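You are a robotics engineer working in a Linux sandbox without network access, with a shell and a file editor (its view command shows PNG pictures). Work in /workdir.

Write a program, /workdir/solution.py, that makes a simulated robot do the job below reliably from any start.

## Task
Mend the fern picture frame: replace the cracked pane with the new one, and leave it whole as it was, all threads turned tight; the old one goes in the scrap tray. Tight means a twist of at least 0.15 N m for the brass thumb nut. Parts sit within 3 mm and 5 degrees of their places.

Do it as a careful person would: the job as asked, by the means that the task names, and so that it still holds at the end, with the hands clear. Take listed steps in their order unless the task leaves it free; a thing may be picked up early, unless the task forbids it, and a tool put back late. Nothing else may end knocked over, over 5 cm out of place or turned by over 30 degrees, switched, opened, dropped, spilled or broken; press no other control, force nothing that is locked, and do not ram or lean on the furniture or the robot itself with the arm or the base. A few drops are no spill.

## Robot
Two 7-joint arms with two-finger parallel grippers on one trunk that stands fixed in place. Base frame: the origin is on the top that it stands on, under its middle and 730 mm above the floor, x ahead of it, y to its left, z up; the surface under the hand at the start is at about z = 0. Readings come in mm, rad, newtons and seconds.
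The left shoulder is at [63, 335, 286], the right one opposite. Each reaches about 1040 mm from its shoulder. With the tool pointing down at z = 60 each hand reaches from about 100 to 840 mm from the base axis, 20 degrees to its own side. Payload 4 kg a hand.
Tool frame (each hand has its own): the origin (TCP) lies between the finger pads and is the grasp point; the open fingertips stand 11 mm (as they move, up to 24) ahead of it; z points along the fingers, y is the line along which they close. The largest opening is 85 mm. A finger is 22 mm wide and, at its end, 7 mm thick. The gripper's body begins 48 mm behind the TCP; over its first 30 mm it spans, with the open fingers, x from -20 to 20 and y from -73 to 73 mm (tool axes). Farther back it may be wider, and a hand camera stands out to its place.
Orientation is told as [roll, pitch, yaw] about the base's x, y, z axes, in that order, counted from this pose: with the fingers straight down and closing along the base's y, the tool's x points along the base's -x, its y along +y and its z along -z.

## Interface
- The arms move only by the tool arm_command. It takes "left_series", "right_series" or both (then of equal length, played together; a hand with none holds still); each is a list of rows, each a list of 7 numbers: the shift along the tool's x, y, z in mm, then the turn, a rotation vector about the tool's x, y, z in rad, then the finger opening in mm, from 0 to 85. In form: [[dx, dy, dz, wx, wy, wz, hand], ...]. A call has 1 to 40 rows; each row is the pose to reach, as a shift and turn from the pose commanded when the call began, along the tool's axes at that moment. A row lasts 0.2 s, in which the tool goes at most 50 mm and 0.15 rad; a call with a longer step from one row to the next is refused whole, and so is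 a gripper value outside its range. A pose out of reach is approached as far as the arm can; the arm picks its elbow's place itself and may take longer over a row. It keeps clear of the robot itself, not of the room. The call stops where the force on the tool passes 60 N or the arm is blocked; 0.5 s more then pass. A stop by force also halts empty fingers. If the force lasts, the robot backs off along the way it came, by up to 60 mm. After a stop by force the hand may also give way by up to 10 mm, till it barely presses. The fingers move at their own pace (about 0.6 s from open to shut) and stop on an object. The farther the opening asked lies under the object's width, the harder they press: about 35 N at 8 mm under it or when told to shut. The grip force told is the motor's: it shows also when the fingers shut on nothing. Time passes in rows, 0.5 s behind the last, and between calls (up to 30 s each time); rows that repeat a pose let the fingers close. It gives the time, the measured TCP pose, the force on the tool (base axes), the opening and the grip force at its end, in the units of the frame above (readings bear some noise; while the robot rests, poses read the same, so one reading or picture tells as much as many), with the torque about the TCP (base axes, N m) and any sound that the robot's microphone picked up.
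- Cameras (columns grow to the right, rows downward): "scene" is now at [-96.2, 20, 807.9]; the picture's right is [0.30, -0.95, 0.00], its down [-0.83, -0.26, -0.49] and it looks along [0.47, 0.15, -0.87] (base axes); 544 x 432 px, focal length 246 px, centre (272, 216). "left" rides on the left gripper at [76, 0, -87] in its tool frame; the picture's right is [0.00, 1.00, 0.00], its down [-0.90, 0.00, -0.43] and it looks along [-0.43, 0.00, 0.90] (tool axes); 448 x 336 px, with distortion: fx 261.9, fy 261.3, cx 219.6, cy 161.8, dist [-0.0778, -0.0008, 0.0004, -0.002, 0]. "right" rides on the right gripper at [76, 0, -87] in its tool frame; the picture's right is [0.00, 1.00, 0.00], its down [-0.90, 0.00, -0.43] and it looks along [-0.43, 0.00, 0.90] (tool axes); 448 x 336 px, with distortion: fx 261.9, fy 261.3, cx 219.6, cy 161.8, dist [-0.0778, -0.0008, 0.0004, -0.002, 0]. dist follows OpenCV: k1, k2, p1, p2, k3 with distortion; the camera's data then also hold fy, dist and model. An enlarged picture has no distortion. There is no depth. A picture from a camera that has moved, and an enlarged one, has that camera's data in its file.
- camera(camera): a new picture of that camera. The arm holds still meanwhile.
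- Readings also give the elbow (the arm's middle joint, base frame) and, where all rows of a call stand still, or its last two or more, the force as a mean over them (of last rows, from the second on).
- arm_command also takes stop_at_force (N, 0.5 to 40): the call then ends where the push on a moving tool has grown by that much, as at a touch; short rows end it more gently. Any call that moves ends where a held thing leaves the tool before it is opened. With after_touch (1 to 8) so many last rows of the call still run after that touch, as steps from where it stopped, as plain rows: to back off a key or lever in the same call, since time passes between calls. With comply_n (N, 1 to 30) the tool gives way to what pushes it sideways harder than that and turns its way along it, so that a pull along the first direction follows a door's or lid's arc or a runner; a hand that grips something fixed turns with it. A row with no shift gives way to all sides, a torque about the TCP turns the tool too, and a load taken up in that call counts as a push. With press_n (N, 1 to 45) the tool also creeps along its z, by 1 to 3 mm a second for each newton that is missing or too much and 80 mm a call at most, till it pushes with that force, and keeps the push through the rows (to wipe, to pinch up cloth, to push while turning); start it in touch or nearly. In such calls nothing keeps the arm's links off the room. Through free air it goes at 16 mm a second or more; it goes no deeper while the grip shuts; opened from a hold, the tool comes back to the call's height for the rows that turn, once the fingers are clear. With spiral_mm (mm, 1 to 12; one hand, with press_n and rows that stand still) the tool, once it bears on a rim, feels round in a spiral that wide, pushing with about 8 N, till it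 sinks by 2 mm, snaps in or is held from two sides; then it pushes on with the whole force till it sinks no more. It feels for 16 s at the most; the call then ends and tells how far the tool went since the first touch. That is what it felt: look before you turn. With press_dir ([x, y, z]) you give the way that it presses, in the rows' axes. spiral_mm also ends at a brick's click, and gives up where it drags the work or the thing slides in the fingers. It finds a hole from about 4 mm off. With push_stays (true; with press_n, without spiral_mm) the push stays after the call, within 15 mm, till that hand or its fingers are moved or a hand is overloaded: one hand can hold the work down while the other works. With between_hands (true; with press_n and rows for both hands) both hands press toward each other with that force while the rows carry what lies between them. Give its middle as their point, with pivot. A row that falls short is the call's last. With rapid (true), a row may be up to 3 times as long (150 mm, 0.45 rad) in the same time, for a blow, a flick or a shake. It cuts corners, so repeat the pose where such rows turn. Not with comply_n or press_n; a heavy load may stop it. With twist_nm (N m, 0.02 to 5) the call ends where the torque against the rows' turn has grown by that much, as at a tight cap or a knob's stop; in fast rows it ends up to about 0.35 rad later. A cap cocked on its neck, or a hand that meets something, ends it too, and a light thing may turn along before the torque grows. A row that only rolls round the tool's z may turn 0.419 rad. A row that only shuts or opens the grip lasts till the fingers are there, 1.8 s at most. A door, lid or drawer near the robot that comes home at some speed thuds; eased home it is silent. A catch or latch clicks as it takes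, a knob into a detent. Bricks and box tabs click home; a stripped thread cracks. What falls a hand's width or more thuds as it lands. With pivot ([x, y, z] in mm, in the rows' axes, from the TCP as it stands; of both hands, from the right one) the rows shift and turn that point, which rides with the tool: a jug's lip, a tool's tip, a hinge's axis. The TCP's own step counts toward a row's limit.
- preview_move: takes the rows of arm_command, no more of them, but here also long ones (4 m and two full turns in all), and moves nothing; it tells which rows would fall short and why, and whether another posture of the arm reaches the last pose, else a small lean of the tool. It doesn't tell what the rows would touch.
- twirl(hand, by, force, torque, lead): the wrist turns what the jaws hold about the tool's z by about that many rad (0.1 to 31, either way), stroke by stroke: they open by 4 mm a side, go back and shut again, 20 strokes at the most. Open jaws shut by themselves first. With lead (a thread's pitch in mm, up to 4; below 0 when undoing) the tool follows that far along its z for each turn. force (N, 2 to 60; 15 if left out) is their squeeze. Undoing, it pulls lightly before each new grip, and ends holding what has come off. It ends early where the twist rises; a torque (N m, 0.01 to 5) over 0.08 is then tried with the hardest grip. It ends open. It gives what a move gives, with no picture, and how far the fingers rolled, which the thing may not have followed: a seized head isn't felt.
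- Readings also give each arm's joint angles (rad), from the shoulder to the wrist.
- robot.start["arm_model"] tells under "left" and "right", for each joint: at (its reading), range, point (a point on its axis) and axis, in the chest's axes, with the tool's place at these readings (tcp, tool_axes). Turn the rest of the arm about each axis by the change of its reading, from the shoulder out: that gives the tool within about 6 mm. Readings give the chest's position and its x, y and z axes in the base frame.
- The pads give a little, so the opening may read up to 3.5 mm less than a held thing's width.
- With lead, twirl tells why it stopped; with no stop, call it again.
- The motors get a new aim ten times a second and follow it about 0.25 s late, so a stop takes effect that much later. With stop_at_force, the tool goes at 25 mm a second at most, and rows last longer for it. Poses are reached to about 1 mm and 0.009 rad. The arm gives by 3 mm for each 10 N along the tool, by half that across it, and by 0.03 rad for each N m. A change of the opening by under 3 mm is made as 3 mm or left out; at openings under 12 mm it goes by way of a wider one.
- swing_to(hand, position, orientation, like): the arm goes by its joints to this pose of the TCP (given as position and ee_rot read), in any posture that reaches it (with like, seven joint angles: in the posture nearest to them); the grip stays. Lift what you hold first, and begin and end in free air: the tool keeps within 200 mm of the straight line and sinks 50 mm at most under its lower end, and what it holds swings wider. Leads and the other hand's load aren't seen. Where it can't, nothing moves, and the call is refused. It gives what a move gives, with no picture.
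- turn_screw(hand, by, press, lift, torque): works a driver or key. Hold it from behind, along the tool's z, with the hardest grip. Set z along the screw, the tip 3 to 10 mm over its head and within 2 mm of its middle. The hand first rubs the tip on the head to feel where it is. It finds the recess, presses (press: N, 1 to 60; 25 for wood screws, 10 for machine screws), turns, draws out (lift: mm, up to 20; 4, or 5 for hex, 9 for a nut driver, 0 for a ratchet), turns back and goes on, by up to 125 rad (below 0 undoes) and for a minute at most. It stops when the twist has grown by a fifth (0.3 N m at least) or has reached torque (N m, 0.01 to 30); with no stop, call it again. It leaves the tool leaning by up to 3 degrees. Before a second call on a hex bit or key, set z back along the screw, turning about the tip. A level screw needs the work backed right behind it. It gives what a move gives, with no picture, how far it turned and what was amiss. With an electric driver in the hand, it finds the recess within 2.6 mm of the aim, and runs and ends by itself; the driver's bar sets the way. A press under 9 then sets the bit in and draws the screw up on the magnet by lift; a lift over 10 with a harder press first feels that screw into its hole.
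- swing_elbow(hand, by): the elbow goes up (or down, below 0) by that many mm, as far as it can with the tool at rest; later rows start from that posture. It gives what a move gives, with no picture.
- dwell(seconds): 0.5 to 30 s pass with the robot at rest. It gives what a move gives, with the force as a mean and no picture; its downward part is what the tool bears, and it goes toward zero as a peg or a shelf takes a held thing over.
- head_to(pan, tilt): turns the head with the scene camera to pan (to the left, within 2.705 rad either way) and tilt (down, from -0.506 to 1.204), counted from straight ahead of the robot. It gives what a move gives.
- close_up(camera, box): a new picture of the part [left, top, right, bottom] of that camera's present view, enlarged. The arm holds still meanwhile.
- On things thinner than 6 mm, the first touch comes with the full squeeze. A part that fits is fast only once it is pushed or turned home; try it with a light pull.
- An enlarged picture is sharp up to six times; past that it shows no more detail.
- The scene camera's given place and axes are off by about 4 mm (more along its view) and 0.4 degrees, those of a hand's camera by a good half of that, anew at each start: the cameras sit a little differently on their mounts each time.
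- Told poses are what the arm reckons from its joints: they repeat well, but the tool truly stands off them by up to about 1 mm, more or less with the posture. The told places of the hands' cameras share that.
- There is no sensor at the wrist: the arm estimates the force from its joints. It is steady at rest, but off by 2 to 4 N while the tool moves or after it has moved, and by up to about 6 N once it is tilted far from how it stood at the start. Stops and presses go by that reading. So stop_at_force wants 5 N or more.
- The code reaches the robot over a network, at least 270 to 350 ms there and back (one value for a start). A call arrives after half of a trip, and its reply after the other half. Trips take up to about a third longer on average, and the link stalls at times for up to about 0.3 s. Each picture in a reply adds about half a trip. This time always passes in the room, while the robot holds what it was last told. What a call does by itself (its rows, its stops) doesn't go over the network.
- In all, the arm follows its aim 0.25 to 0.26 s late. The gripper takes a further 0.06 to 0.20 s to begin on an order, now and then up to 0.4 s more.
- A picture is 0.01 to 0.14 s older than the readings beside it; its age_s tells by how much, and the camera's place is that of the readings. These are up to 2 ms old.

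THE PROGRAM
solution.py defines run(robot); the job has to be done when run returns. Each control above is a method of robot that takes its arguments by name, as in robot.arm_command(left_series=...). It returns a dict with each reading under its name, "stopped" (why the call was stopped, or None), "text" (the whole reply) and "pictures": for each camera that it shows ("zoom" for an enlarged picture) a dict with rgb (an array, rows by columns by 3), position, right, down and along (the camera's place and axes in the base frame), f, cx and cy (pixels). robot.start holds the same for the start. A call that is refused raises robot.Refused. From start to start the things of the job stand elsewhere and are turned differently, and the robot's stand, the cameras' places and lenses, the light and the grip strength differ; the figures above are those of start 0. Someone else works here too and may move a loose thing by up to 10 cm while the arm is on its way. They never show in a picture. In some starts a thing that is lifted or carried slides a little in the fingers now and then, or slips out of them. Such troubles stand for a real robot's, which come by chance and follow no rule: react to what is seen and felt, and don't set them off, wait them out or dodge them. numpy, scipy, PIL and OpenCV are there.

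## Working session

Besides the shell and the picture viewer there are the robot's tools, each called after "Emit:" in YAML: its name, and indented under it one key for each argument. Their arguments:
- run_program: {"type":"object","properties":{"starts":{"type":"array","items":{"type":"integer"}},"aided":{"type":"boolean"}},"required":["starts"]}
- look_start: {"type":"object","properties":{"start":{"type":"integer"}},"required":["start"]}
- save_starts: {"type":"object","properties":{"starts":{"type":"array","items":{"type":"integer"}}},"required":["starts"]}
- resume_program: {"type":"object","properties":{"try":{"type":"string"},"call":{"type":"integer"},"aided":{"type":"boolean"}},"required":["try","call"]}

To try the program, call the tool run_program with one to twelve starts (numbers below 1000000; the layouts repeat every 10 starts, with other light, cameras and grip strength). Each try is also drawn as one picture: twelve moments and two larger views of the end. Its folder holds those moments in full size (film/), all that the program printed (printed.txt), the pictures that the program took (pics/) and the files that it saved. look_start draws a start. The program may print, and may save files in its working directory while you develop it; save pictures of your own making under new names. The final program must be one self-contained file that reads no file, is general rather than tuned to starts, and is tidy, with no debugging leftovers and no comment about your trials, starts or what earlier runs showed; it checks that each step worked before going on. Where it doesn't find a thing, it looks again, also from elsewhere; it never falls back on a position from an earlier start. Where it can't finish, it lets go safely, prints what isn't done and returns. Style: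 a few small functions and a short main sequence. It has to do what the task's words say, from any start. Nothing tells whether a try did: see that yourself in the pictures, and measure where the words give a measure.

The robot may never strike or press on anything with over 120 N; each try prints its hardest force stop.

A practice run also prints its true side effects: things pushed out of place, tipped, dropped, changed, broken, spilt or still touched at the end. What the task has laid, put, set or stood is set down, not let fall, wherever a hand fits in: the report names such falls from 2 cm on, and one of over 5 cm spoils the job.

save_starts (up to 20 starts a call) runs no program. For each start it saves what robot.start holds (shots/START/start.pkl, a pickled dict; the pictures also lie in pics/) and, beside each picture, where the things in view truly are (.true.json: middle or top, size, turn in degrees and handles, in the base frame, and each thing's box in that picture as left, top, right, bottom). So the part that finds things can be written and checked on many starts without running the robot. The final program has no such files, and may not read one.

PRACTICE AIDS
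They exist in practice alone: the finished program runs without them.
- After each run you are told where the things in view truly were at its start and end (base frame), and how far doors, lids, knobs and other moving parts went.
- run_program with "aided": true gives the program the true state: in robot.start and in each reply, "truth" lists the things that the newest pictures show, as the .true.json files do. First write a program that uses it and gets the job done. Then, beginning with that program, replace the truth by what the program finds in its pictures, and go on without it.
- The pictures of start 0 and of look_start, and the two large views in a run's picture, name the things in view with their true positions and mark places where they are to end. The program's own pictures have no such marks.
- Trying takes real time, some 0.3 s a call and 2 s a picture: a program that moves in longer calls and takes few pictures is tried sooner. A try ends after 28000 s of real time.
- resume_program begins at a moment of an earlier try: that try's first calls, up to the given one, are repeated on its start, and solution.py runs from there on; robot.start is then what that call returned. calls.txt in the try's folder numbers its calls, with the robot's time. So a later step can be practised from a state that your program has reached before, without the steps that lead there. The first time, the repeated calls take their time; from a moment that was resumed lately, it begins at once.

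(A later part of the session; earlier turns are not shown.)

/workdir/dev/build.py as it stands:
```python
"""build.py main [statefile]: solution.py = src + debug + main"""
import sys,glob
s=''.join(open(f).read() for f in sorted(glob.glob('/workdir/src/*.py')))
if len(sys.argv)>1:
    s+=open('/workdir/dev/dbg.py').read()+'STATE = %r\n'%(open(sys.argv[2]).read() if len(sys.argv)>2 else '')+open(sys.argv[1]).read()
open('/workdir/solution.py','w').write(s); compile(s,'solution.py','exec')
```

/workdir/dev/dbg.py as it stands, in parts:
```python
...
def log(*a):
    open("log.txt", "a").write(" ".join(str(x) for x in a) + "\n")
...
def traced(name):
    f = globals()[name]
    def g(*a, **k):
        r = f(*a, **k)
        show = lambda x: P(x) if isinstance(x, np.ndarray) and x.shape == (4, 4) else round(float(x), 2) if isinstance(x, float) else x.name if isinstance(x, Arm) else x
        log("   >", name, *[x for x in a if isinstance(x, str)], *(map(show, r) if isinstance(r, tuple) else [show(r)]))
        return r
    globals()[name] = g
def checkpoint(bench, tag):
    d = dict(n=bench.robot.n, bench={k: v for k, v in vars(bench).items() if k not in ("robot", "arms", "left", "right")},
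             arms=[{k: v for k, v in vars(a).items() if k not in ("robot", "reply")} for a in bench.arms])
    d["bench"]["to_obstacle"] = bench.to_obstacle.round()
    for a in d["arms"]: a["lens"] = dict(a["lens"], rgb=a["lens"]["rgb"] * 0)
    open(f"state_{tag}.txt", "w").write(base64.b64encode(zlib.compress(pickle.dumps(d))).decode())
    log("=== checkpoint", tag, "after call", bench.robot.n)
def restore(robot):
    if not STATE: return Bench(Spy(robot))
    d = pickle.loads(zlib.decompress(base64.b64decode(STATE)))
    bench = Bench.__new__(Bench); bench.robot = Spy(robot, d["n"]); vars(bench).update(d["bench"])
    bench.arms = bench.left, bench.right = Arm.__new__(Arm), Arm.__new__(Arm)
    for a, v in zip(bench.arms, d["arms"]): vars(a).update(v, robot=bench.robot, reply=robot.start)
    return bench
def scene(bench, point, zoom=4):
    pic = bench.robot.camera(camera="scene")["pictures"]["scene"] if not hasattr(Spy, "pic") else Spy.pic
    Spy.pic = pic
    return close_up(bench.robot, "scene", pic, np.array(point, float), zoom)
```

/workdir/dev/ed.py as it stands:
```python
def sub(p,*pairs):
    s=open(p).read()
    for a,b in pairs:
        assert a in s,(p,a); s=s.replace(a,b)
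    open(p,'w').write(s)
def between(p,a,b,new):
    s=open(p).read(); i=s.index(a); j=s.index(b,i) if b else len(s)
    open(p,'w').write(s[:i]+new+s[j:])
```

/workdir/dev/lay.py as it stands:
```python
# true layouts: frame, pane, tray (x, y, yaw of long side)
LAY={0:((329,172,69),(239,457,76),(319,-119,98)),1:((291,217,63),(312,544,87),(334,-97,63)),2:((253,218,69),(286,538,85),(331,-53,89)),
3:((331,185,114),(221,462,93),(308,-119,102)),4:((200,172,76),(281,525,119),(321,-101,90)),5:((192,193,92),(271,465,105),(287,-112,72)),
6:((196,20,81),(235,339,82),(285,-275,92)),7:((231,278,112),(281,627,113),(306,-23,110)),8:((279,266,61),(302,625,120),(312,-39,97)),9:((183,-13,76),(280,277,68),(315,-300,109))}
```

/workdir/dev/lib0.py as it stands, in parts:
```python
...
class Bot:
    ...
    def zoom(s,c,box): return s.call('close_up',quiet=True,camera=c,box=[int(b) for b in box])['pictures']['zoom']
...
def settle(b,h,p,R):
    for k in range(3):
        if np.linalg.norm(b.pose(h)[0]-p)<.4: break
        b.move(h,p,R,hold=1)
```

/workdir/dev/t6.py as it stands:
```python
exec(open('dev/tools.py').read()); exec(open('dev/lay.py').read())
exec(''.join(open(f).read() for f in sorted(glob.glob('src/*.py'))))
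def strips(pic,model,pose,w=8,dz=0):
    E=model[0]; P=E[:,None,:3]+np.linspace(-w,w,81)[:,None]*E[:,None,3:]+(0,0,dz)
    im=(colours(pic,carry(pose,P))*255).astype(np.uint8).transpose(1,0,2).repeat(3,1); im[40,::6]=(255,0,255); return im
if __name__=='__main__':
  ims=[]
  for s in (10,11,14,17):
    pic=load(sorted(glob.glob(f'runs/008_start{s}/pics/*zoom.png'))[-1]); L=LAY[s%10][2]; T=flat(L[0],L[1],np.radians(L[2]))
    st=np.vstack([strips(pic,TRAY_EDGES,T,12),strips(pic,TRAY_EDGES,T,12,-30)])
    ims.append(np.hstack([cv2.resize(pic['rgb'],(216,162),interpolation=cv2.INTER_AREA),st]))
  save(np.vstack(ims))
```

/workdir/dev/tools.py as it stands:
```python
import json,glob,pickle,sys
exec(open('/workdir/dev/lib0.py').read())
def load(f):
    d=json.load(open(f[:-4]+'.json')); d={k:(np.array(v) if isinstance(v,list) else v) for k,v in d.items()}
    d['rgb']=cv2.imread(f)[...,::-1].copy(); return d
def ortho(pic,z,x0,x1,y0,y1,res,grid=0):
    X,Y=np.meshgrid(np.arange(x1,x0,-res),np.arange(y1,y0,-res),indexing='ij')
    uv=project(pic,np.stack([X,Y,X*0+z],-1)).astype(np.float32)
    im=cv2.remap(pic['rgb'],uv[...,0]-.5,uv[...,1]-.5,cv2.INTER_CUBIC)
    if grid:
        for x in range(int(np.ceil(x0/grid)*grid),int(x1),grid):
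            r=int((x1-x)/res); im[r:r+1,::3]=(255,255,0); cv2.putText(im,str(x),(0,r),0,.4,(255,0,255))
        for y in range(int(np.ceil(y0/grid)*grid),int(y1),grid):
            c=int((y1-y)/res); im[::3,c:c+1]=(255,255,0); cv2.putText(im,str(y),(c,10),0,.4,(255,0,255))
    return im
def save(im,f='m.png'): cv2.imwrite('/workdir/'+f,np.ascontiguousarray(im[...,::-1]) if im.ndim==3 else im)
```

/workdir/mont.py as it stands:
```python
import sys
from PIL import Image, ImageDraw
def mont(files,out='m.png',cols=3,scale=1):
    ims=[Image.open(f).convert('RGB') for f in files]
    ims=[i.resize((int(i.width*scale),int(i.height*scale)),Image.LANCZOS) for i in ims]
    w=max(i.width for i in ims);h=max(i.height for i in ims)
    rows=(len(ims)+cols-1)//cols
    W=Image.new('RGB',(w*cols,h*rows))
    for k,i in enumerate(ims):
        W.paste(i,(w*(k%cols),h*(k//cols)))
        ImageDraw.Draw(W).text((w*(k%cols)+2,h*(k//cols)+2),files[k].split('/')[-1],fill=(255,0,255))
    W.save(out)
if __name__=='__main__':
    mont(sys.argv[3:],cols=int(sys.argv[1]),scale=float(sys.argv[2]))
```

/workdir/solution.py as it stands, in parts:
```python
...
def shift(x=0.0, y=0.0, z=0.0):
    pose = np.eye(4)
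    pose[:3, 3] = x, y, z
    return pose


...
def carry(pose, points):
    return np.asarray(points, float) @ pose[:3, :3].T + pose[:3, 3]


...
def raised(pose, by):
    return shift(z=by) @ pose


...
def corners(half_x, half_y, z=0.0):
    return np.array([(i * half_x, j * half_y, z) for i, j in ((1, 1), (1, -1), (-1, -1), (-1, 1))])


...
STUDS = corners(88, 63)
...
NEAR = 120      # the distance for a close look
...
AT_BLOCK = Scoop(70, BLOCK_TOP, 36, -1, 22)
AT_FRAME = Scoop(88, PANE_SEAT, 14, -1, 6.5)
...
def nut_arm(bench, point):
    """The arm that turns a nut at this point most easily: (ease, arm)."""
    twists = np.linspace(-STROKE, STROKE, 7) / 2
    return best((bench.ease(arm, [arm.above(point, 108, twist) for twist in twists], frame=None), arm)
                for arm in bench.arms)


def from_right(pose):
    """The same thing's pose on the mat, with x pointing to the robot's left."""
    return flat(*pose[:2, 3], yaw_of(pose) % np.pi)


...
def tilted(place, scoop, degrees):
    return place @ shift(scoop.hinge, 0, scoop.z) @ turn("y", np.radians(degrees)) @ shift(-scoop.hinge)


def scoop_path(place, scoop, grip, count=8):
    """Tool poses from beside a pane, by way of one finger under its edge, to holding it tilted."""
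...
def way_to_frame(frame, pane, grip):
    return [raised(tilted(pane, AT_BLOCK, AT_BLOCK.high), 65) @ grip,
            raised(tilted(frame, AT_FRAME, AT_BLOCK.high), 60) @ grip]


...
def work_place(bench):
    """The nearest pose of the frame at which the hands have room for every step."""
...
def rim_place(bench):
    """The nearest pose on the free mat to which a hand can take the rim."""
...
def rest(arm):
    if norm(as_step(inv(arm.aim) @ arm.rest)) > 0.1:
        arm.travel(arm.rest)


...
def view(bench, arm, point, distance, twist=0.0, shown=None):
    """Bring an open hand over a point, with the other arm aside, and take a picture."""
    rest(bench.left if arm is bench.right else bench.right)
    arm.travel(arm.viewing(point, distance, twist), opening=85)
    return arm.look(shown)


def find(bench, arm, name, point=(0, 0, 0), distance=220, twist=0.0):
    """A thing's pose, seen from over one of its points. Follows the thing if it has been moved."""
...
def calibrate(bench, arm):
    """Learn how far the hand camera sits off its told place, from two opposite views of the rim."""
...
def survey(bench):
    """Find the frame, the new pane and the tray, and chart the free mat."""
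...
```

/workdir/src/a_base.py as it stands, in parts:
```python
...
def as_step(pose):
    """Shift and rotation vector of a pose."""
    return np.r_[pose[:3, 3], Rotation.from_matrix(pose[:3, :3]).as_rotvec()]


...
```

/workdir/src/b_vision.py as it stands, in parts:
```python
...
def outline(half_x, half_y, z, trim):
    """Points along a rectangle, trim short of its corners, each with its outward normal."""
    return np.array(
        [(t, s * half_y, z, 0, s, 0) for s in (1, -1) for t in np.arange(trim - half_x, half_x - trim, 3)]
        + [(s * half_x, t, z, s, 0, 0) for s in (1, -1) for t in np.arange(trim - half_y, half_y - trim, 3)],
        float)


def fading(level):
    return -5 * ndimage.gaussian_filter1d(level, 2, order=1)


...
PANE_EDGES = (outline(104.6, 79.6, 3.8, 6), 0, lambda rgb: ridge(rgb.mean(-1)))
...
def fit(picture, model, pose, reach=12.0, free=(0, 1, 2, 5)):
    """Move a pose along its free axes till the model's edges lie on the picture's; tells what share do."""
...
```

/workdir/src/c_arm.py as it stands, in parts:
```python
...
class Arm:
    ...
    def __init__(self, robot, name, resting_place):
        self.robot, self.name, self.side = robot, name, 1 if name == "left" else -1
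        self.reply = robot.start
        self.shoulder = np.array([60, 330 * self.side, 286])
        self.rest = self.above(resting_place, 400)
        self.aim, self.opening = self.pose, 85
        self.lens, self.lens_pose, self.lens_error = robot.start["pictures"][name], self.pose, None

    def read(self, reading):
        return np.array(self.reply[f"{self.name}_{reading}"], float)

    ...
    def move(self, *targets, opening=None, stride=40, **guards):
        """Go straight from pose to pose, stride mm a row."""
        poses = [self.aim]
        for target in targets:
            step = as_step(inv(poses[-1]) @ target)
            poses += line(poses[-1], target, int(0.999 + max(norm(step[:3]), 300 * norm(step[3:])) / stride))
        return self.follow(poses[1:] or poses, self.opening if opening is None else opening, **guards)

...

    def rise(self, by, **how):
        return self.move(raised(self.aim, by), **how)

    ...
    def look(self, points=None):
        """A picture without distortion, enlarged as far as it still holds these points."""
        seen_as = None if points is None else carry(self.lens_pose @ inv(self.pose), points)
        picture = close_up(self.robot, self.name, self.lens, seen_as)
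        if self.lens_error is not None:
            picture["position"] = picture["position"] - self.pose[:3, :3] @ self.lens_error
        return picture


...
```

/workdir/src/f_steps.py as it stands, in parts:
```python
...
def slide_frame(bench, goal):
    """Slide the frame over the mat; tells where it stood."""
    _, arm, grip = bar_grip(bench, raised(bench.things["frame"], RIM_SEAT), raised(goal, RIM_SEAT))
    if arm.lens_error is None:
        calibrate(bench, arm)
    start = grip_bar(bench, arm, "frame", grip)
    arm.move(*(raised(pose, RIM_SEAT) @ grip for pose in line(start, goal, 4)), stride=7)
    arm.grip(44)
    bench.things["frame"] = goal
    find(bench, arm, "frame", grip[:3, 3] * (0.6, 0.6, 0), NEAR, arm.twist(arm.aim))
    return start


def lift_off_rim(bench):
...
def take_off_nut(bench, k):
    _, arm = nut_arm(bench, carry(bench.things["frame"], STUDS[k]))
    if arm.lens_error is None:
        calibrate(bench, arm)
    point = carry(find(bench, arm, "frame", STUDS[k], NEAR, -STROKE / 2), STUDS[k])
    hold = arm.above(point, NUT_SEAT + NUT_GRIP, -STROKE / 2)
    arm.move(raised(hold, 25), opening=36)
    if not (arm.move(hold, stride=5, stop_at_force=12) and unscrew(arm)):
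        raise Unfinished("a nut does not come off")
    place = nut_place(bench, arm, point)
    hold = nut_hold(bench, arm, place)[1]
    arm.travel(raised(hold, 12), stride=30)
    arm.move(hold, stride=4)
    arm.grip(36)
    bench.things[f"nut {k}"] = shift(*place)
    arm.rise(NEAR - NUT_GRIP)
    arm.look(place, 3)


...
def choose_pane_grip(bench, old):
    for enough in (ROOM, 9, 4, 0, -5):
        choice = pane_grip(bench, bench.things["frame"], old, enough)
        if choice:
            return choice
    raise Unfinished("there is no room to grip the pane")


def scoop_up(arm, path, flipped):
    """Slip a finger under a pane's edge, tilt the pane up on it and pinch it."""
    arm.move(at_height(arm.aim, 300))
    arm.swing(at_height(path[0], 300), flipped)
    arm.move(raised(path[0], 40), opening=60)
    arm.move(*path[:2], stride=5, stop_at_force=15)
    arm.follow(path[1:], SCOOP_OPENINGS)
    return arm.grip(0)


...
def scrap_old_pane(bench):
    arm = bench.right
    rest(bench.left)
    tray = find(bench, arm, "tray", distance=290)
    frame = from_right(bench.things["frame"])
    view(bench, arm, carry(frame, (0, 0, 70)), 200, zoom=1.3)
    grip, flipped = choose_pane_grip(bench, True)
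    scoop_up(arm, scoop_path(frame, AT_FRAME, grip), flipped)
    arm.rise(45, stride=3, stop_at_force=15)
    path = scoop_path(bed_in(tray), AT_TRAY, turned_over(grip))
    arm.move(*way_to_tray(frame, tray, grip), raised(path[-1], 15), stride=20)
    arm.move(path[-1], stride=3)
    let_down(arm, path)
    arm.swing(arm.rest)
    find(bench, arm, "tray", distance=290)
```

```bash
cd /workdir; python - <<'EOF'
exec(open('dev/ed.py').read())
s=open('src/f_steps.py').read().replace('''    if arm.lens_error is None:
        calibrate(bench, arm)
''','').replace("arm.look(place, 3)","arm.look(place + corners(30, 30))").replace("200, zoom=1.3)","220, shown=carry(frame, corners(120, 95, 70)))")
s=s.replace('''stride=7)
''','''stride=7)
    arm.settle(arm.aim, 2.0)
''')
s+='''

def fetch_new_pane(bench):
    arm = bench.right
    pane, frame = from_right(find(bench, bench.left, "pane")), from_right(bench.things["frame"])
    rest(bench.left)
    grip, flipped = choose_pane_grip(bench, False)
    scoop_up(arm, scoop_path(pane, AT_BLOCK, grip), flipped)
    arm.move(*way_to_frame(frame, pane, grip), raised(tilted(frame, AT_FRAME, AT_FRAME.high), 40) @ grip, stride=15)
    return grip
'''
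s=s.replace('''opening=60)
''','''opening=60)
    arm.look()
''')
open('src/f_steps.py','w').write(s)
sub('src/c_arm.py',("self.pose, None","self.pose, np.zeros(3)"),('''        if self.lens_error is not None:
            picture[''','''        picture['''),('''    def rise(''','''    def settle(self, target, tolerance=0.4):
        """Aim past a pose by as much as the arm falls short of it."""
        for _ in range(4):
            miss = (target - self.pose)[:3, 3]
            if norm(miss) < tolerance:
                break
            self.move(shift(*0.8 * miss) @ self.aim)

    def rise('''))
sub('dev/dbg.py',("def scene(bench, point, zoom=4):","def scene(bench, point, r=150):"),("np.array(point, float), zoom)","np.array(point, float) + corners(r, r))"))
EOF
cat > dev/m1.py <<'EOF'
for n in ("fit","spot","work_place","rim_place","choose_pane_grip","nut_place"): traced(n)
def run(robot):
    try: main(robot)
    except Exception as e: log(traceback.format_exc()); print(repr(e))
def main(robot):
    bench = restore(robot)
    survey(bench); log(bench.right.lens_error); checkpoint(bench,"survey")
    bench.home = slide_frame(bench, work_place(bench))
    calibrate(bench,bench.left); log(bench.left.lens_error)
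    bench.things["rim"] = rim_place(bench); checkpoint(bench,"slid")
    for k in range(4):
        take_off_nut(bench,k); checkpoint(bench,f"nut{k}")
    for k in range(4):
        p=carry(bench.things["frame"],STUDS[k]+(0,0,71)); arm=nut_arm(bench,p)[1]; view(bench,arm,p,NEAR); arm.look(p+corners(15,15,20))
    checkpoint(bench,"nuts")
    lift_off_rim(bench); checkpoint(bench,"rim")
    scrap_old_pane(bench); checkpoint(bench,"old")
    F=bench.things["frame"]; p=carry(F,(0,0,71)); box=carry(F,corners(120,95,90))
    view(bench,bench.left,p,220,shown=box); view(bench,bench.left,p,NEAR)
    bench.grip=fetch_new_pane(bench)
    view(bench,bench.left,p,220,shown=box)
    for q in carry(F,STUDS): bench.left.look(q+corners(30,30,100))
    bench.right.look(); scene(bench,p); checkpoint(bench,"hover")
EOF
python dev/build.py dev/m1.py; python -m pyflakes solution.py | head
```

```text
python3.13: No module named pyflakes
```

Emit:
run_program:
  starts: [10,14,17]

```text
start 10: the program ran to its end; ended at 730 s after 240 calls; force stops 0; side effects: so pane is still touched; picture: runs/010_start10/film.png
truly, at the start (base frame, mm): fern picture middle [329.0, 172.0, 46.0], turned -111.0 degrees; new pane middle [239.0, 457.0, 66.0], turned -104.0 degrees; oak rim middle [329.0, 172.0, 77.0], turned -111.0 degrees; brass thumb nut middle [301.0, 276.0, 90.0], turned -111.0 degrees; brass thumb nut middle [239.0, 112.0, 90.0], turned -111.0 degrees; brass thumb nut middle [419.0, 232.0, 90.0], turned -111.0 degrees; brass thumb nut middle [357.0, 67.0, 90.0], turned -111.0 degrees; cracked pane middle [329.0, 172.0, 69.0], turned -111.0 degrees; scrap top [319.0, -119.0, 4.0], turned -82.0 degrees; glazing leaflet middle [603.0, -83.0, 133.0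], turned -93.0 degrees; easel leaflet middle [637.0, 431.0, 133.0], turned -90.0 degrees; scrap tray middle [319.0, -119.0, 15.0], turned -82.0 degrees; felted block middle [239.0, 457.0, 32.0], turned -104.0 degrees
truly, at the end (base frame, mm): fern picture middle [342.0, 179.0, 46.0], turned -102.0 degrees; new pane middle [395.0, -298.0, 288.0], turned -175.0 degrees; oak rim middle [105.0, 130.0, 6.0], turned -28.0 degrees; brass thumb nut middle [230.0, 270.0, 8.0], turned 44.0 degrees; brass thumb nut middle [500.0, -380.0, 8.0], turned -130.0 degrees; brass thumb nut middle [420.0, 319.0, 8.0], turned 36.0 degrees; brass thumb nut middle [179.0, 230.0, 8.0], turned 125.0 degrees; cracked pane middle [321.0, -122.0, 6.0], turned 98.0 degrees; scrap top [317.0, -101.0, 4.0], turned -82.0 degrees; red team shirt middle [316.0, -389.0, 35.0], its own corners (two of the hem, then the upper outer ends) [[236.0, -383.0, 2.0], [315.0, -363.0, 1.0], [334.0, -487.0, 1.0], [256.0, -316.0, 3.0]], the middle of its top edge [408.0, -441.0, 2.0], 18% lying open; scrap tray middle [317.0, -101.0, 15.0], turned -82.0 degrees; glazing leaflet middle [603.0, -83.0, 133.0], turned -93.0 degrees; felted block middle [239.0, 457.0, 32.0], turned -104.0 degrees; easel leaflet middle [637.0, 431.0, 133.0], turned -90.0 degrees

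start 14: the program ran to its end; ended at 743 s after 231 calls; force stops 0; side effects: so pane is still touched; picture: runs/010_start14/film.png
truly, at the start (base frame, mm): fern picture middle [200.0, 172.0, 46.0], turned -104.0 degrees; new pane middle [281.0, 525.0, 66.0], turned -61.0 degrees; oak rim middle [200.0, 172.0, 77.0], turned -104.0 degrees; brass thumb nut middle [159.0, 272.0, 90.0], turned -104.0 degrees; brass thumb nut middle [118.0, 101.0, 90.0], turned -104.0 degrees; brass thumb nut middle [282.0, 242.0, 90.0], turned -104.0 degrees; brass thumb nut middle [240.0, 71.0, 90.0], turned -104.0 degrees; cracked pane middle [200.0, 172.0, 69.0], turned -104.0 degrees; scrap top [321.0, -101.0, 4.0], turned -90.0 degrees; felted block middle [281.0, 525.0, 32.0], turned -61.0 degrees; scrap tray middle [321.0, -101.0, 15.0], turned -90.0 degrees; easel leaflet middle [637.0, 431.0, 133.0], turned -90.0 degrees; glazing leaflet middle [586.0, -143.0, 133.0], turned -77.0 degrees; shipping label middle [183.0, 761.0, 75.0], turned -90.0 degrees; label feeder middle [209.0, 761.0, 38.0], turned -90.0 degrees
truly, at the end (base frame, mm): fern picture middle [302.0, 215.0, 46.0], turned -93.0 degrees; new pane middle [313.0, 206.0, 145.0], turned -98.0 degrees; oak rim middle [121.0, 145.0, 6.0], turned -78.0 degrees; brass thumb nut middle [431.0, 220.0, 8.0], turned -110.0 degrees; brass thumb nut middle [170.0, 0.0, 8.0], turned -143.0 degrees; brass thumb nut middle [370.0, 369.0, 8.0], turned 43.0 degrees; brass thumb nut middle [432.0, 120.0, 8.0], turned -84.0 degrees; cracked pane middle [322.0, -107.0, 6.0], turned 90.0 degrees; scrap top [322.0, -85.0, 4.0], turned -90.0 degrees; scrap tray middle [322.0, -85.0, 15.0],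 turned -90.0 degrees; shipping label middle [183.0, 761.0, 75.0], turned -90.0 degrees; glazing leaflet middle [586.0, -143.0, 133.0], turned -77.0 degrees; label feeder middle [209.0, 761.0, 38.0], turned -90.0 degrees
Unfinished('the right arm did not get through')

start 17: the program ran to its end; ended at 723 s after 231 calls; force stops 0; side effects: none; picture: runs/010_start17/film.png
truly, at the start (base frame, mm): fern picture middle [231.0, 278.0, 46.0], turned -68.0 degrees; new pane middle [281.0, 627.0, 66.0], turned -67.0 degrees; oak rim middle [231.0, 278.0, 77.0], turned -68.0 degrees; brass thumb nut middle [140.0, 336.0, 90.0], turned -68.0 degrees; brass thumb nut middle [205.0, 172.0, 90.0], turned -68.0 degrees; brass thumb nut middle [322.0, 219.0, 90.0], turned -68.0 degrees; cracked pane middle [231.0, 278.0, 69.0], turned -68.0 degrees; scrap top [306.0, -23.0, 4.0], turned -70.0 degrees; red team shirt middle [316.0, -289.0, 35.0], its own corners (two of the hem, then the upper outer ends) [[236.0, -283.0, 2.0], [315.0, -263.0, 1.0], [334.0, -387.0, 1.0], [256.0, -216.0, 3.0]], the middle of its top edge [409.0, -341.0, 2.0], 18% lying open; easel leaflet middle [637.0, 531.0, 133.0], turned -90.0 degrees; felted block middle [281.0, 627.0, 32.0], turned -67.0 degrees; glazing leaflet middle [573.0, 55.0, 133.0], turned -90.0 degrees; scrap tray middle [306.0, -23.0, 15.0], turned -70.0 degrees
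truly, at the end (base frame, mm): 
Unfinished('the right arm did not get through')
```

```bash
cd /workdir; sed -n '/checkpoint nuts/,$p' runs/010_start14/log.txt | grep -v "^[0-9]* close_up\|^  File\|^    " | cut -c1-260; grep -h "checkpoint old" runs/010*/log.txt; tail -22 runs/010_start17/log.txt | grep arm_c | cut -c1-300 | tail -3
```

```text
=== checkpoint nuts after call 177
178 arm_c r 10 t 613.2 [299.6,160.6,192.4] [-1.5,-1.5,-1.3] [0.2,-0.42,-0.12] 85.2 0.1 [ 1.   0.7 -0.3  1.3  0.2  1.2 -1.3]  
   > fit [301.26 214.77  71.18   0.     0.    86.81] 0.96
180 arm_c r 2 t 615.5 [296.6,123.9,128.3] [-0.8,0.8,0.7] [-0.06,-0.14,-0.11] 43.6 0.0 [ 0.9  0.7 -0.3  1.5  0.2  1.  -1.3]  
181 arm_c r 6 stop_at_force=12 t 617.7 [296.1,123.6,97.8] [-0.2,-0.3,0.2] [0.04,-0.22,-0.01] 43.6 0.0 [ 0.9  0.7 -0.3  1.6  0.2  0.9 -1.3]  
182 arm_c r 1 t 619.1 [296.1,123.8,98.3] [-1.6,-0.3,-0.2] [0.09,-0.45,-0.03] 28.1 31.8 [ 0.9  0.7 -0.3  1.6  0.2  0.9 -1.3]  
183 arm_c r 8 stop_at_force=15 t 621.6 [296.8,123.8,128.4] [0.0,-0.6,-3.3] [-0.04,-0.26,-0.23] 28.1 32.2 [ 0.9  0.7 -0.3  1.5  0.2  1.  -1.3]  
185 arm_c r 2 t 623.4 [297.0,123.9,161.1] [-1.4,0.2,-3.0] [-0.17,-0.27,-0.24] 28.1 31.8 [ 0.9  0.6 -0.3  1.5  0.2  1.1 -1.3]  
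186 arm_c r 15 t 627.4 [139.9,55.6,42.5] [0.0,-0.2,-1.0] [-0.11,-0.15,-0.04] 28.1 31.2 [ 1.2  0.6 -0.3  2.   0.4  0.5 -1.5]  
187 arm_c r 4 t 629.1 [139.4,55.7,27.4] [-1.1,0.7,-0.6] [-0.14,-0.32,-0.1] 28.1 31.5 [ 1.2  0.7 -0.3  2.   0.4  0.5 -1.5]  
188 arm_c r 1 t 630.5 [139.5,55.7,27.4] [-0.2,-0.1,-0.2] [0.06,-0.16,-0.1] 44.4 0.1 [ 1.2  0.7 -0.3  2.   0.4  0.5 -1.5]  
189 arm_c r 7 t 632.8 [139.3,56.1,161.8] [0.1,-0.1,-1.5] [0.0,-0.18,-0.22] 44.4 0.1 [ 1.1  0.4 -0.4  1.9  0.2  0.9 -1.4]  
190 arm_c r 2 t 634.6 [132.2,91.7,121.5] [0.3,-1.0,0.0] [0.18,-0.18,-0.09] 85.2 0.0 [ 1.1  0.5 -0.4  1.8  0.3  0.8 -1.4]  
   > fit [120.46 144.67   0.46   0.     0.   102.1 ] 0.97
=== checkpoint rim after call 191
192 arm_c r 2 t 636.4 [131.9,90.9,161.8] [0.9,0.1,-1.4] [-0.01,0.0,-0.2] 85.2 0.1 [ 1.1  0.5 -0.4  1.8  0.2  0.9 -1.4]  
193 arm_c r 8 t 639.7 [352.8,-68.1,290.9] [-1.0,1.2,-0.6] [-0.21,-0.28,-0.17] 85.2 0.1 [ 0.4  0.3 -0.4  1.6  0.1  1.3 -0.1]  
   > fit [ 320.28 -100.63    1.4     0.      0.     89.77] 1.0
195 arm_c r 8 t 643.8 [312.2,239.0,291.7] [-0.8,-0.5,-1.4] [0.03,-0.27,-0.12] 85.2 0.0 [ 1.   0.9 -0.5  0.6  0.4  1.7 -0.1]  
   > choose_pane_grip [-104.  -15.    2.  -90.    0.  -90.] False
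197 arm_c r 1 t 645.4 [312.4,238.6,302.3] [-0.9,-0.5,-2.0] [0.03,-0.24,-0.22] 85.2 0.0 [ 1.   0.9 -0.5  0.6  0.4  1.7 -0.1]  
198 swing r 0 t 653.2 [309.1,84.1,300.4] [0.9,1.5,-2.0] [0.13,-0.12,-0.14] 85.2 0.1 [ 0.5  0.4 -0.   2.4 -2.   1.2  1.3]  
199 arm_c r 5 t 655.1 [309.0,84.1,131.6] [0.3,0.4,-0.4] [-0.06,-0.18,-0.15] 60.4 0.1 [ 0.5  1.   0.   2.4 -2.1  1.5  1.8]  
201 arm_c r 16 stop_at_force=15 t 659.9 [311.3,122.8,92.2] [0.3,0.4,-2.3] [0.14,-0.27,-0.25] 60.4 0.0 [ 0.5  1.1 -0.   2.3 -2.2  1.5  1.9]  
202 arm_c r 8 t 662.4 [311.0,111.4,90.8] [1.9,3.4,-2.1] [0.07,-0.17,0.0] 14.0 0.4 [ 0.5  1.3 -0.   2.3 -2.1  1.7  2. ]  
203 arm_c r 1 t 663.9 [311.0,111.4,90.7] [1.8,2.8,-1.3] [0.11,-0.15,-0.02] 4.0 30.5 [ 0.5  1.3 -0.   2.3 -2.1  1.7  2. ]  
204 arm_c r 15 stop_at_force=15 t 667.7 [311.1,110.9,136.3] [0.9,1.9,-4.9] [0.18,-0.21,-0.33] 4.0 30.1 [ 0.5  1.1 -0.   2.4 -2.2  1.6  1.9]  
205 arm_c r 40 t 676.6 [335.5,-85.1,180.9] [-2.4,-1.5,-0.9] [0.38,-0.46,0.27] 4.0 30.2 [ 0.9  0.7 -0.1  1.5  0.4  1.6 -1.2]  
206 arm_c r 5 t 678.4 [335.5,-85.1,165.7] [-1.9,-0.3,-1.4] [0.22,-0.35,0.28] 4.0 30.2 [ 0.9  0.7 -0.1  1.5  0.4  1.5 -1.2]  
207 arm_c r 1 t 680.2 [335.5,-85.0,165.7] [-1.8,0.2,0.0] [0.1,-0.32,0.27] 14.0 0.5 [ 0.9  0.7 -0.1  1.5  0.4  1.5 -1.2]  
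208 arm_c r 8 t 682.7 [336.0,-36.4,47.7] [-2.2,0.4,-0.3] [0.02,-0.51,0.35] 60.4 0.3 [ 1.   1.  -0.1  1.4  0.4  1.4 -1.3]  
209 arm_c r 10 t 685.5 [336.5,1.0,49.7] [-0.9,-2.7,2.3] [0.14,-0.55,-0.05] 60.0 0.1 [ 1.   1.  -0.1  1.3  0.4  1.5 -1.3]  
210 arm_c r 7 t 688.6 [335.7,1.4,299.1] [-1.4,-0.7,-0.7] [0.06,-0.43,0.23] 60.4 0.1 [ 1.   0.8 -0.1  1.   0.4  2.  -1.1]  
211 swing r 0 t 692.9 [380.7,-299.8,399.7] [0.9,0.6,-2.5] [-0.07,0.05,-0.2] 60.4 0.0 [ 0.1  0.   0.1  1.5 -0.   1.6  0. ]  
212 arm_c r 7 t 695.1 [355.9,-69.0,288.5] [0.7,-2.0,0.2] [0.17,-0.14,-0.07] 85.2 0.0 [ 0.5  0.2 -0.3  1.6  0.1  1.3 -0.1]  
   > fit [ 321.32 -100.63    1.49    0.      0.     90.07] 0.56
=== checkpoint old after call 213
214 arm_c r 7 t 698.0 [380.4,-300.7,399.9] [-0.9,0.1,-0.8] [-0.06,-0.26,-0.11] 85.2 0.0 [ 0.1  0.  -0.   1.5 -0.   1.6  0. ]  
215 arm_c l 16 t 702.8 [324.6,204.4,291.7] [0.8,-0.2,0.0] [0.28,0.03,-0.11] 84.8 0.0 [ 1.6  0.7  2.1  2.  -0.6  1.6  1. ]  
217 arm_c l 3 t 705.7 [301.7,214.1,191.1] [1.8,1.2,-0.1] [0.11,0.21,0.11] 84.8 0.1 [ 1.6  0.8  2.   2.2 -0.8  1.4  1.2]  
219 arm_c l 9 t 708.9 [297.5,544.7,284.9] [0.7,0.7,-0.1] [0.0,0.2,-0.1] 84.8 0.1 [ 0.5  0.6  1.9  1.9 -0.5  1.4  0.8]  
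   > fit [280.86 524.92  63.9    0.     0.   119.4 ] 1.0
221 arm_c l 8 t 712.0 [59.9,679.9,400.4] [1.6,-0.2,-0.4] [0.12,0.09,-0.13] 85.2 0.0 [-0.4  0.4  1.7  1.5 -0.4  1.7  0.5]  
   > choose_pane_grip [-104.    0.    2.   90.    0.   90.] True
222 arm_c r 3 t 713.4 [380.0,-299.9,299.1] [0.7,0.1,0.0] [0.07,-0.07,-0.14] 85.2 0.0 [ 0.1  0.1 -0.   1.8  0.   1.3  0. ]  
223 swing r 0 t 721.7 [339.9,419.9,299.1] [2.3,1.1,-1.7] [0.09,0.17,-0.01] 85.2 0.0 [ 0.9  1.   0.1  0.7  2.1 -1.2 -0.1]  
224 arm_c r 5 t 724.2 [340.2,419.8,121.4] [2.7,1.6,-2.6] [0.13,0.08,0.19] 60.4 0.1 [ 0.9  1.2 -0.   0.9  2.1 -1.   0.2]  
226 arm_c r 16 stop_at_force=15 t 728.8 [320.5,453.4,82.0] [3.3,1.4,-1.5] [0.14,0.08,0.1] 60.4 0.0 [ 1.   1.3 -0.   0.8  2.1 -0.9  0.2]  
227 arm_c r 8 t 731.3 [324.9,446.5,131.1] [4.4,1.1,-3.3] [0.18,0.16,0.33] 14.4 0.0 [ 0.8  1.3 -0.2  0.9  1.9 -0.9  0.4]  
228 arm_c r 1 t 732.7 [324.8,446.2,130.9] [4.6,1.8,-2.4] [0.07,0.17,0.39] 4.0 29.5 [ 0.8  1.3 -0.2  0.9  1.9 -0.9  0.4]  
229 arm_c r 33 t 740.3 [295.7,112.7,130.5] [0.3,1.4,-2.1] [-0.21,-0.09,-0.24] 4.0 29.4 [ 0.4  1.2 -0.2  2.4  1.  -1.5  2.1]  
230 arm_c r 2 t 741.6 [294.4,113.0,160.5] [0.6,1.1,-5.1] [0.21,-0.18,-0.39] 4.0 29.3 [ 0.4  1.1 -0.3  2.4  1.  -1.5  2. ]  
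231 arm_c r 28 t 742.9 [298.7,95.1,170.9] [0.8,3.1,-3.7] [-0.03,-0.18,-0.23] 4.0 29.6 [ 0.3  1.  -0.4  2.5  0.8 -1.3  2. ]  ['right hand out of reach, approached as far as the arm can: row 2 (row 2: joint 4 at its end (1 is at the shoulder); short by 12.0 mm a
Traceback (most recent call last):
<run_path>.Unfinished: the right arm did not get through

=== checkpoint old after call 213
=== checkpoint old after call 213
=== checkpoint old after call 213
229 arm_c r 33 t 715.3 [298.1,187.3,131.3] [-0.7,1.3,-0.5] [0.17,-0.14,-0.31] 0.0 35.7 [ 1.1  1.2 -0.1  2.4 -0.1 -1.9  1.6]  
230 arm_c r 2 t 716.5 [297.9,187.3,160.0] [0.1,0.7,-0.7] [-0.02,-0.06,-0.17] 0.0 35.1 [ 1.1  1.1 -0.1  2.4 -0.1 -1.8  1.6]  
231 arm_c r 25 t 722.8 [339.6,-65.0,292.5] [1.3,-0.1,-0.9] [0.2,0.16,0.12] 0.0 35.2 [-0.1  0.8 -1.7  1.7 -2.3 -1.6  2.9] stopped in row 17 (right hand): the arm was blocked (forearm on something outside); the commanded pose is now the measured one ['the right forearm leant on something, up to 28 N',
```

```bash
cd /workdir; sed -n '/checkpoint old/,$p' runs/010_start17/log.txt | grep -v "^[0-9]* close_up\|^  File\|^    " | cut -c1-220 | head -15; python mont.py 4 1 runs/010_start14/pics/{196,200,213,216,218,225}_zoom.png runs/010_start17/pics/{216,218,220,225}_zoom.png runs/010_start14/pics/{184,177}_zoom.png
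```

```text
=== checkpoint old after call 213
214 arm_c r 9 t 676.6 [379.7,-301.2,400.7] [-1.0,0.7,0.4] [0.11,-0.1,0.13] 85.3 0.0 [ 0.1  0.  -0.   1.5  0.   1.6  0. ]  
215 arm_c l 13 t 680.2 [344.3,284.6,292.1] [0.3,0.2,-0.3] [-0.02,-0.07,-0.11] 85.0 0.0 [ 1.4  0.7  2.1  2.  -0.6  1.6  1. ]  
217 arm_c l 3 t 682.8 [319.2,288.3,192.3] [0.2,-1.6,0.4] [0.21,0.02,0.04] 85.0 0.1 [ 1.3  0.8  2.   2.2 -0.7  1.3  1.1]  
219 arm_c l 9 t 685.8 [309.4,610.7,285.9] [0.2,-1.5,0.0] [0.32,-0.08,-0.07] 85.0 0.1 [ 0.2  0.7  1.7  1.7 -0.7  1.5  0.8]  
   > fit [295.33 593.1   64.09   0.     0.   113.09] 0.6
221 arm_c l 8 t 688.6 [60.8,680.0,401.4] [0.5,-2.0,-0.9] [0.3,-0.1,0.01] 85.0 0.1 [-0.4  0.5  1.8  1.5 -0.5  1.7  0.6]  
   > choose_pane_grip [-103.64  -10.83    2.     90.      0.     80.  ] True
222 arm_c r 3 t 690.0 [380.2,-300.2,300.4] [0.6,0.3,-0.3] [0.06,0.1,0.14] 85.3 0.1 [ 0.1  0.1 -0.   1.8  0.   1.3  0. ]  
223 swing r 0 t 697.5 [353.0,487.0,300.5] [0.1,2.5,-0.7] [-0.01,0.04,-0.05] 85.3 0.0 [ 1.1  1.   0.1  0.7  2.3 -0.8 -0.3]  
224 arm_c r 5 t 699.4 [353.5,486.3,121.9] [-1.3,0.0,-0.3] [0.16,-0.13,-0.29] 60.5 0.1 [ 1.   1.2 -0.1  0.9  2.1 -0.6  0.1]  
226 arm_c r 16 stop_at_force=15 t 703.8 [337.8,521.9,81.7] [-1.5,2.3,-0.1] [0.03,-0.13,-0.27] 60.5 0.0 [ 1.   1.3 -0.1  0.7  2.1 -0.6  0. ]  
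227 arm_c r 8 t 706.2 [340.7,513.6,131.0] [-1.5,0.6,-2.6] [0.35,-0.16,-0.25] 14.0 0.1 [ 0.9  1.3 -0.5  0.9  1.9 -0.5  0.5]  
228 arm_c r 1 t 707.4 [340.4,514.3,131.0] [0.3,2.1,-2.7] [0.25,0.08,-0.05] 0.0 34.9 [ 0.8  1.3 -0.5  0.9  1.9 -0.5  0.5]  
229 arm_c r 33 t 715.3 [298.1,187.3,131.3] [-0.7,1.3,-0.5] [0.17,-0.14,-0.31] 0.0 35.7 [ 1.1  1.2 -0.1  2.4 -0.1 -1.9  1.6]  Traceback (most recent call last):
  File "/workdir/mont.py", line 14, in <module>
    mont(sys.argv[3:],cols=int(sys.argv[1]),scale=float(sys.argv[2]))
    ~~~~^^^^^^^^^^^^^^^^^^^^^^^^^^^^^^^^^^^^^^^^^^^^^^^^^^^^^^^^^^^^^
  File "/workdir/mont.py", line 4, in mont
    ims=[Image.open(f).convert('RGB') for f in files]
         ~~~~~~~~~~^^^
    fp = builtins.open(filename, "rb")
FileNotFoundError: [Errno 2] No such file or directory: 'runs/010_start14/pics/196_zoom.png'
```

View /workdir/m.png

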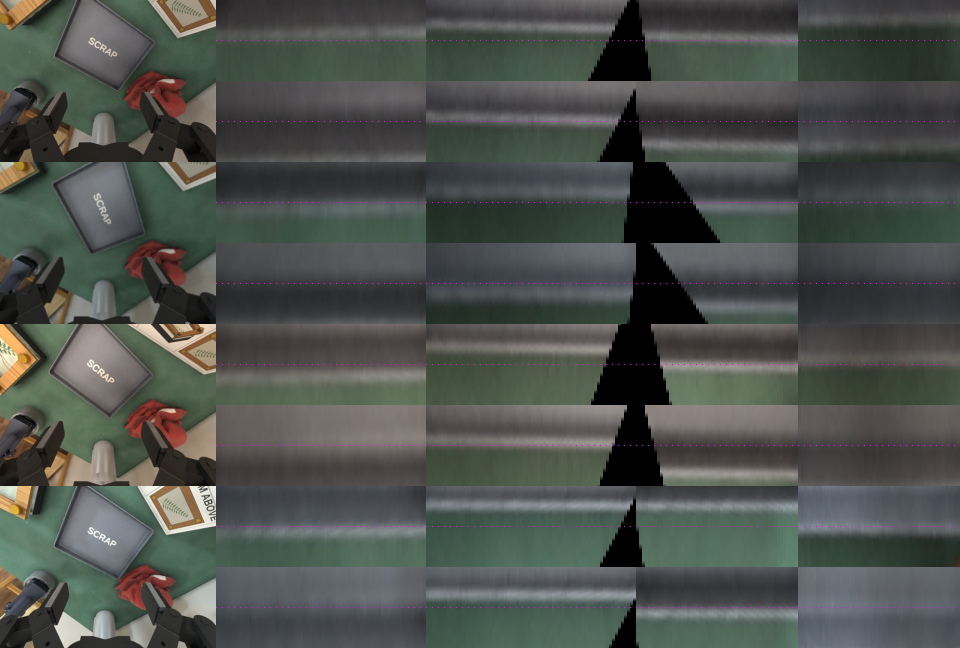

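```bash
cd /workdir; ls runs/010_start14/pics/*.png | xargs -n1 basename | tr '\n' ' '; ls runs/010_start14; tail -3 runs/010_start14/calls.txt | cut -c1-200
```

```text
000_left.png 000_right.png 000_scene.png 006_scene.png 008_zoom.png 009_zoom.png 013_zoom.png 016_zoom.png 018_zoom.png 021_zoom.png 024_zoom.png 037_zoom.png 041_zoom.png 043_zoom.png 046_zoom.png 050_zoom.png 090_zoom.png 095_zoom.png 129_zoom.png 133_zoom.png 166_zoom.png 169_zoom.png 202_zoom.png 205_zoom.png 206_zoom.png 210_zoom.png 211_zoom.png 214_zoom.png 215_zoom.png 217_zoom.png 218_zoom.png 220_zoom.png 225_zoom.png 233_zoom.png 236_zoom.png 238_zoom.png 242_zoom.png 257_zoom.png 260_zoom.png 262_zoom.png 264_zoom.png 269_zoom.png calls.txt
film
film.png
log.txt
pics
printed.txt
solution.py
state_nut0.txt
state_nut1.txt
state_nut2.txt
state_nut3.txt
state_nuts.txt
state_old.txt
state_rim.txt
state_slid.txt
state_survey.txt
229 740.3 s arm_command
230 741.6 s arm_command
231 742.9 s arm_command
```

```bash
cd /workdir; cat >> dev/tools.py <<'EOF'
def pics(run):
    """call number -> file"""
    n=[int(l.split()[0]) for l in open(run+'/log.txt') if l.split()[1:2]==['close_up']]
    F=sorted(glob.glob(run+'/pics/*zoom.png'),key=lambda f:int(f.split('/')[-1].split('_')[0]))
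    return dict(zip(n,F[len(F)-len(n):]))
def state(run,tag):
    import zlib,base64; return pickle.loads(zlib.decompress(base64.b64decode(open(f'{run}/state_{tag}.txt').read())))
EOF
cat > mc.py <<'EOF'
# mc.py cols scale run:call,call ...
import sys,subprocess
exec(open('/workdir/dev/tools.py').read())
F=[]
for a in sys.argv[3:]:
    r,c=a.split(':'); p=pics(glob.glob('runs/'+r.replace('_','_*'))[0]); F+=[p[int(k)] for k in c.split(',')]
subprocess.run(['python','mont.py',*sys.argv[1:3],*F])
EOF
python mc.py 4 1 010_14:196,200,213,216,218,225,184,177 010_17:216,218,220,225
```

```text
(no output)
```

View /workdir/m.png

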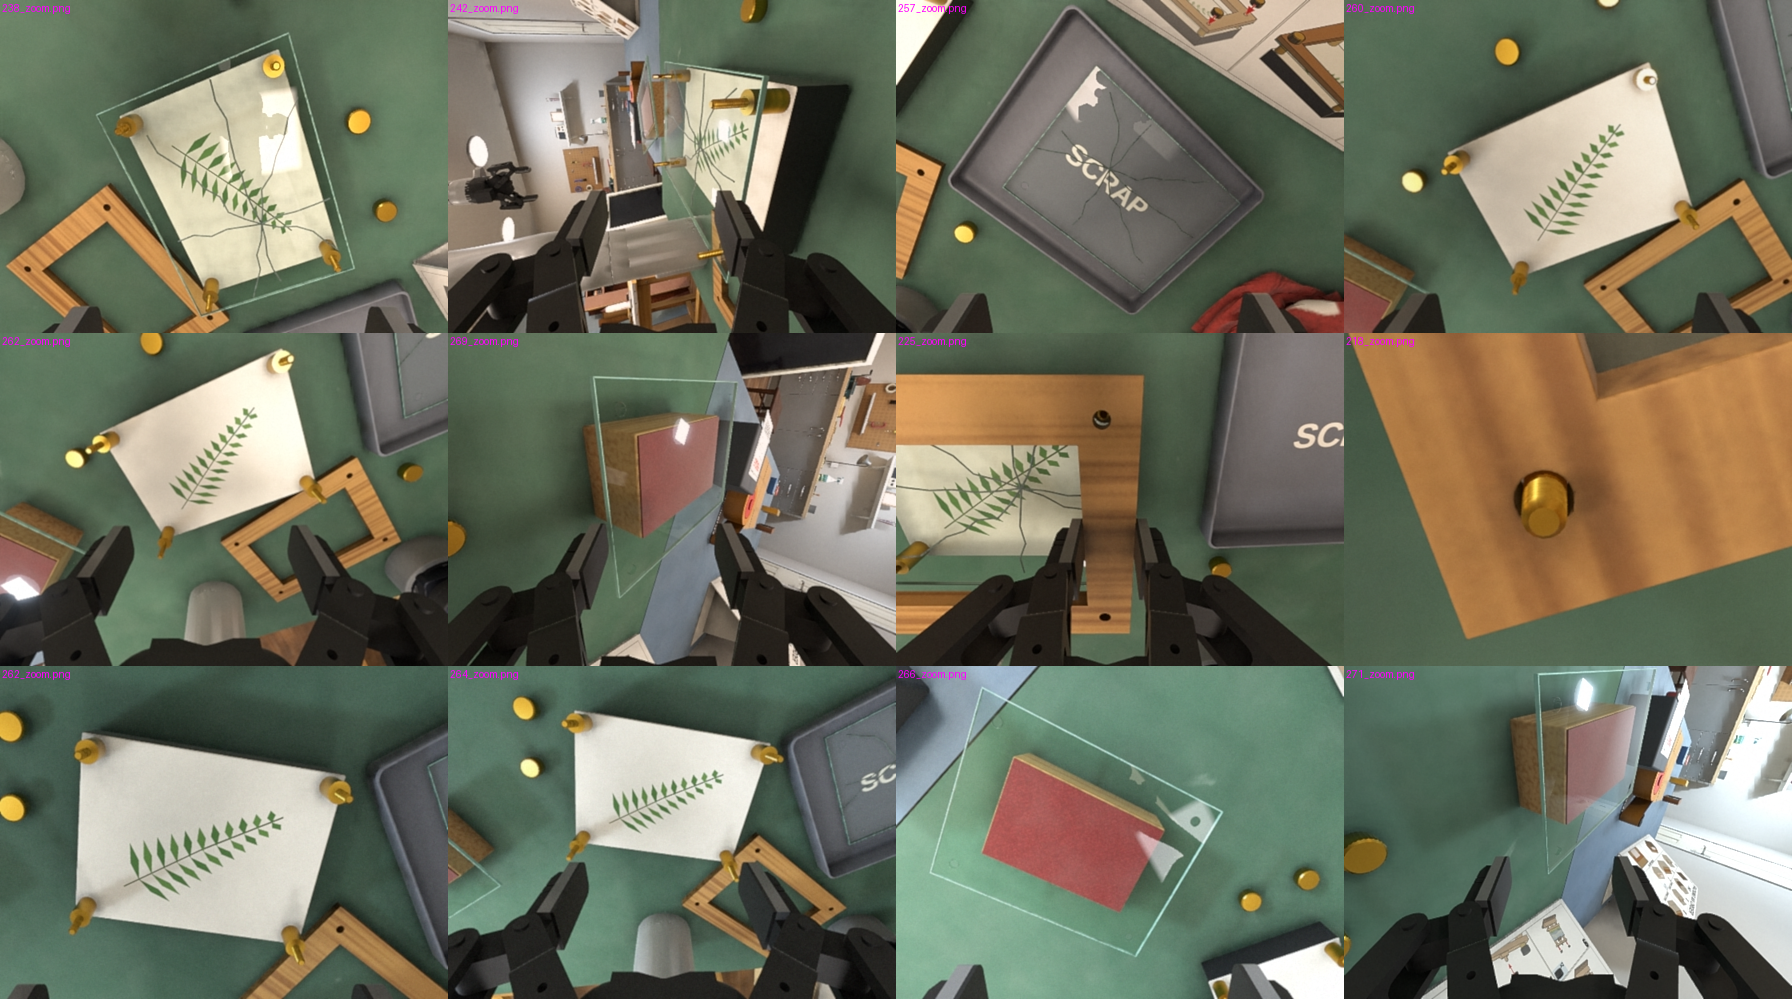

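```bash
cd /workdir; cat > dev/t7.py <<'EOF'
__name__='x'
exec(open('dev/t6.py').read())
def lp(run,n,arm):
    p=load(pics(run)[n]); st=state(run,'nuts'); e=st['arms'][arm]['lens_error']
    # tool axes from the camera's
    y=p['right']; x=-.9015*p['down']-.4328*p['along']; z=np.cross(x,y)
    p['position']=p['position']-np.column_stack([x,y,z])@e; return p
PAPER=(outline(98,73,46,22),0,lambda rgb: fading(rgb[...,2]))
ims=[]
for s in (10,14,17):
    run=f'runs/010_start{s}'; F=state(run,'old')['bench']['things']['frame']; print(s,[a['lens_error'] for a in state(run,'old')['arms']])
    for n,a in ((196,1),(216,0),(218,0)):
        p=lp(run,n,a); T,q=fit(p,PAPER,F,6); print('  ',n,'%.2f'%q,as_step(inv(F)@T)*[1,1,1,57,57,57])
        if n==196:
            for fr in ((0,1,5),range(6)):
                T2,q=fit(p,PANE_EDGES,raised(T,67),4,fr); print('     pane %.2f'%q,as_step(inv(raised(T,67))@T2)*[1,1,1,57,57,57])
            ims.append(np.pad(strips(p,PANE_EDGES,raised(T,67)),((0,2),(0,0),(0,0)))[:,:690])
        if n==218: im=strips(p,PAPER,F); ims.append(np.pad(im,((0,2),(0,690-im.shape[1]),(0,0))))
    st=state(run,'nuts')
    N=[load(f)['rgb'] for n,f in pics(run).items() if n in [state(run,f'nut{k}')['n'] for k in range(4)]]
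    ims.append(np.pad(np.hstack([cv2.resize(i,(172,129),interpolation=cv2.INTER_AREA) for i in N]),((0,0),(0,2),(0,0))))
save(np.vstack(ims))
EOF
python dev/t7.py
```

```text
10 [array([-1.9 ,  0.02, -1.87]), array([-0.68, -1.95,  4.82])]Traceback (most recent call last):
  File "/workdir/dev/t7.py", line 13, in <module>
    p=lp(run,n,a); T,q=fit(p,PAPER,F,6); print('  ',n,'%.2f'%q,as_step(inv(F)@T)*[1,1,1,57,57,57])
  File "/workdir/dev/t7.py", line 4, in lp
    p=load(pics(run)[n]); st=state(run,'nuts'); e=st['arms'][arm]['lens_error']
           ~~~~~~~~~^^^
KeyError: 196
```

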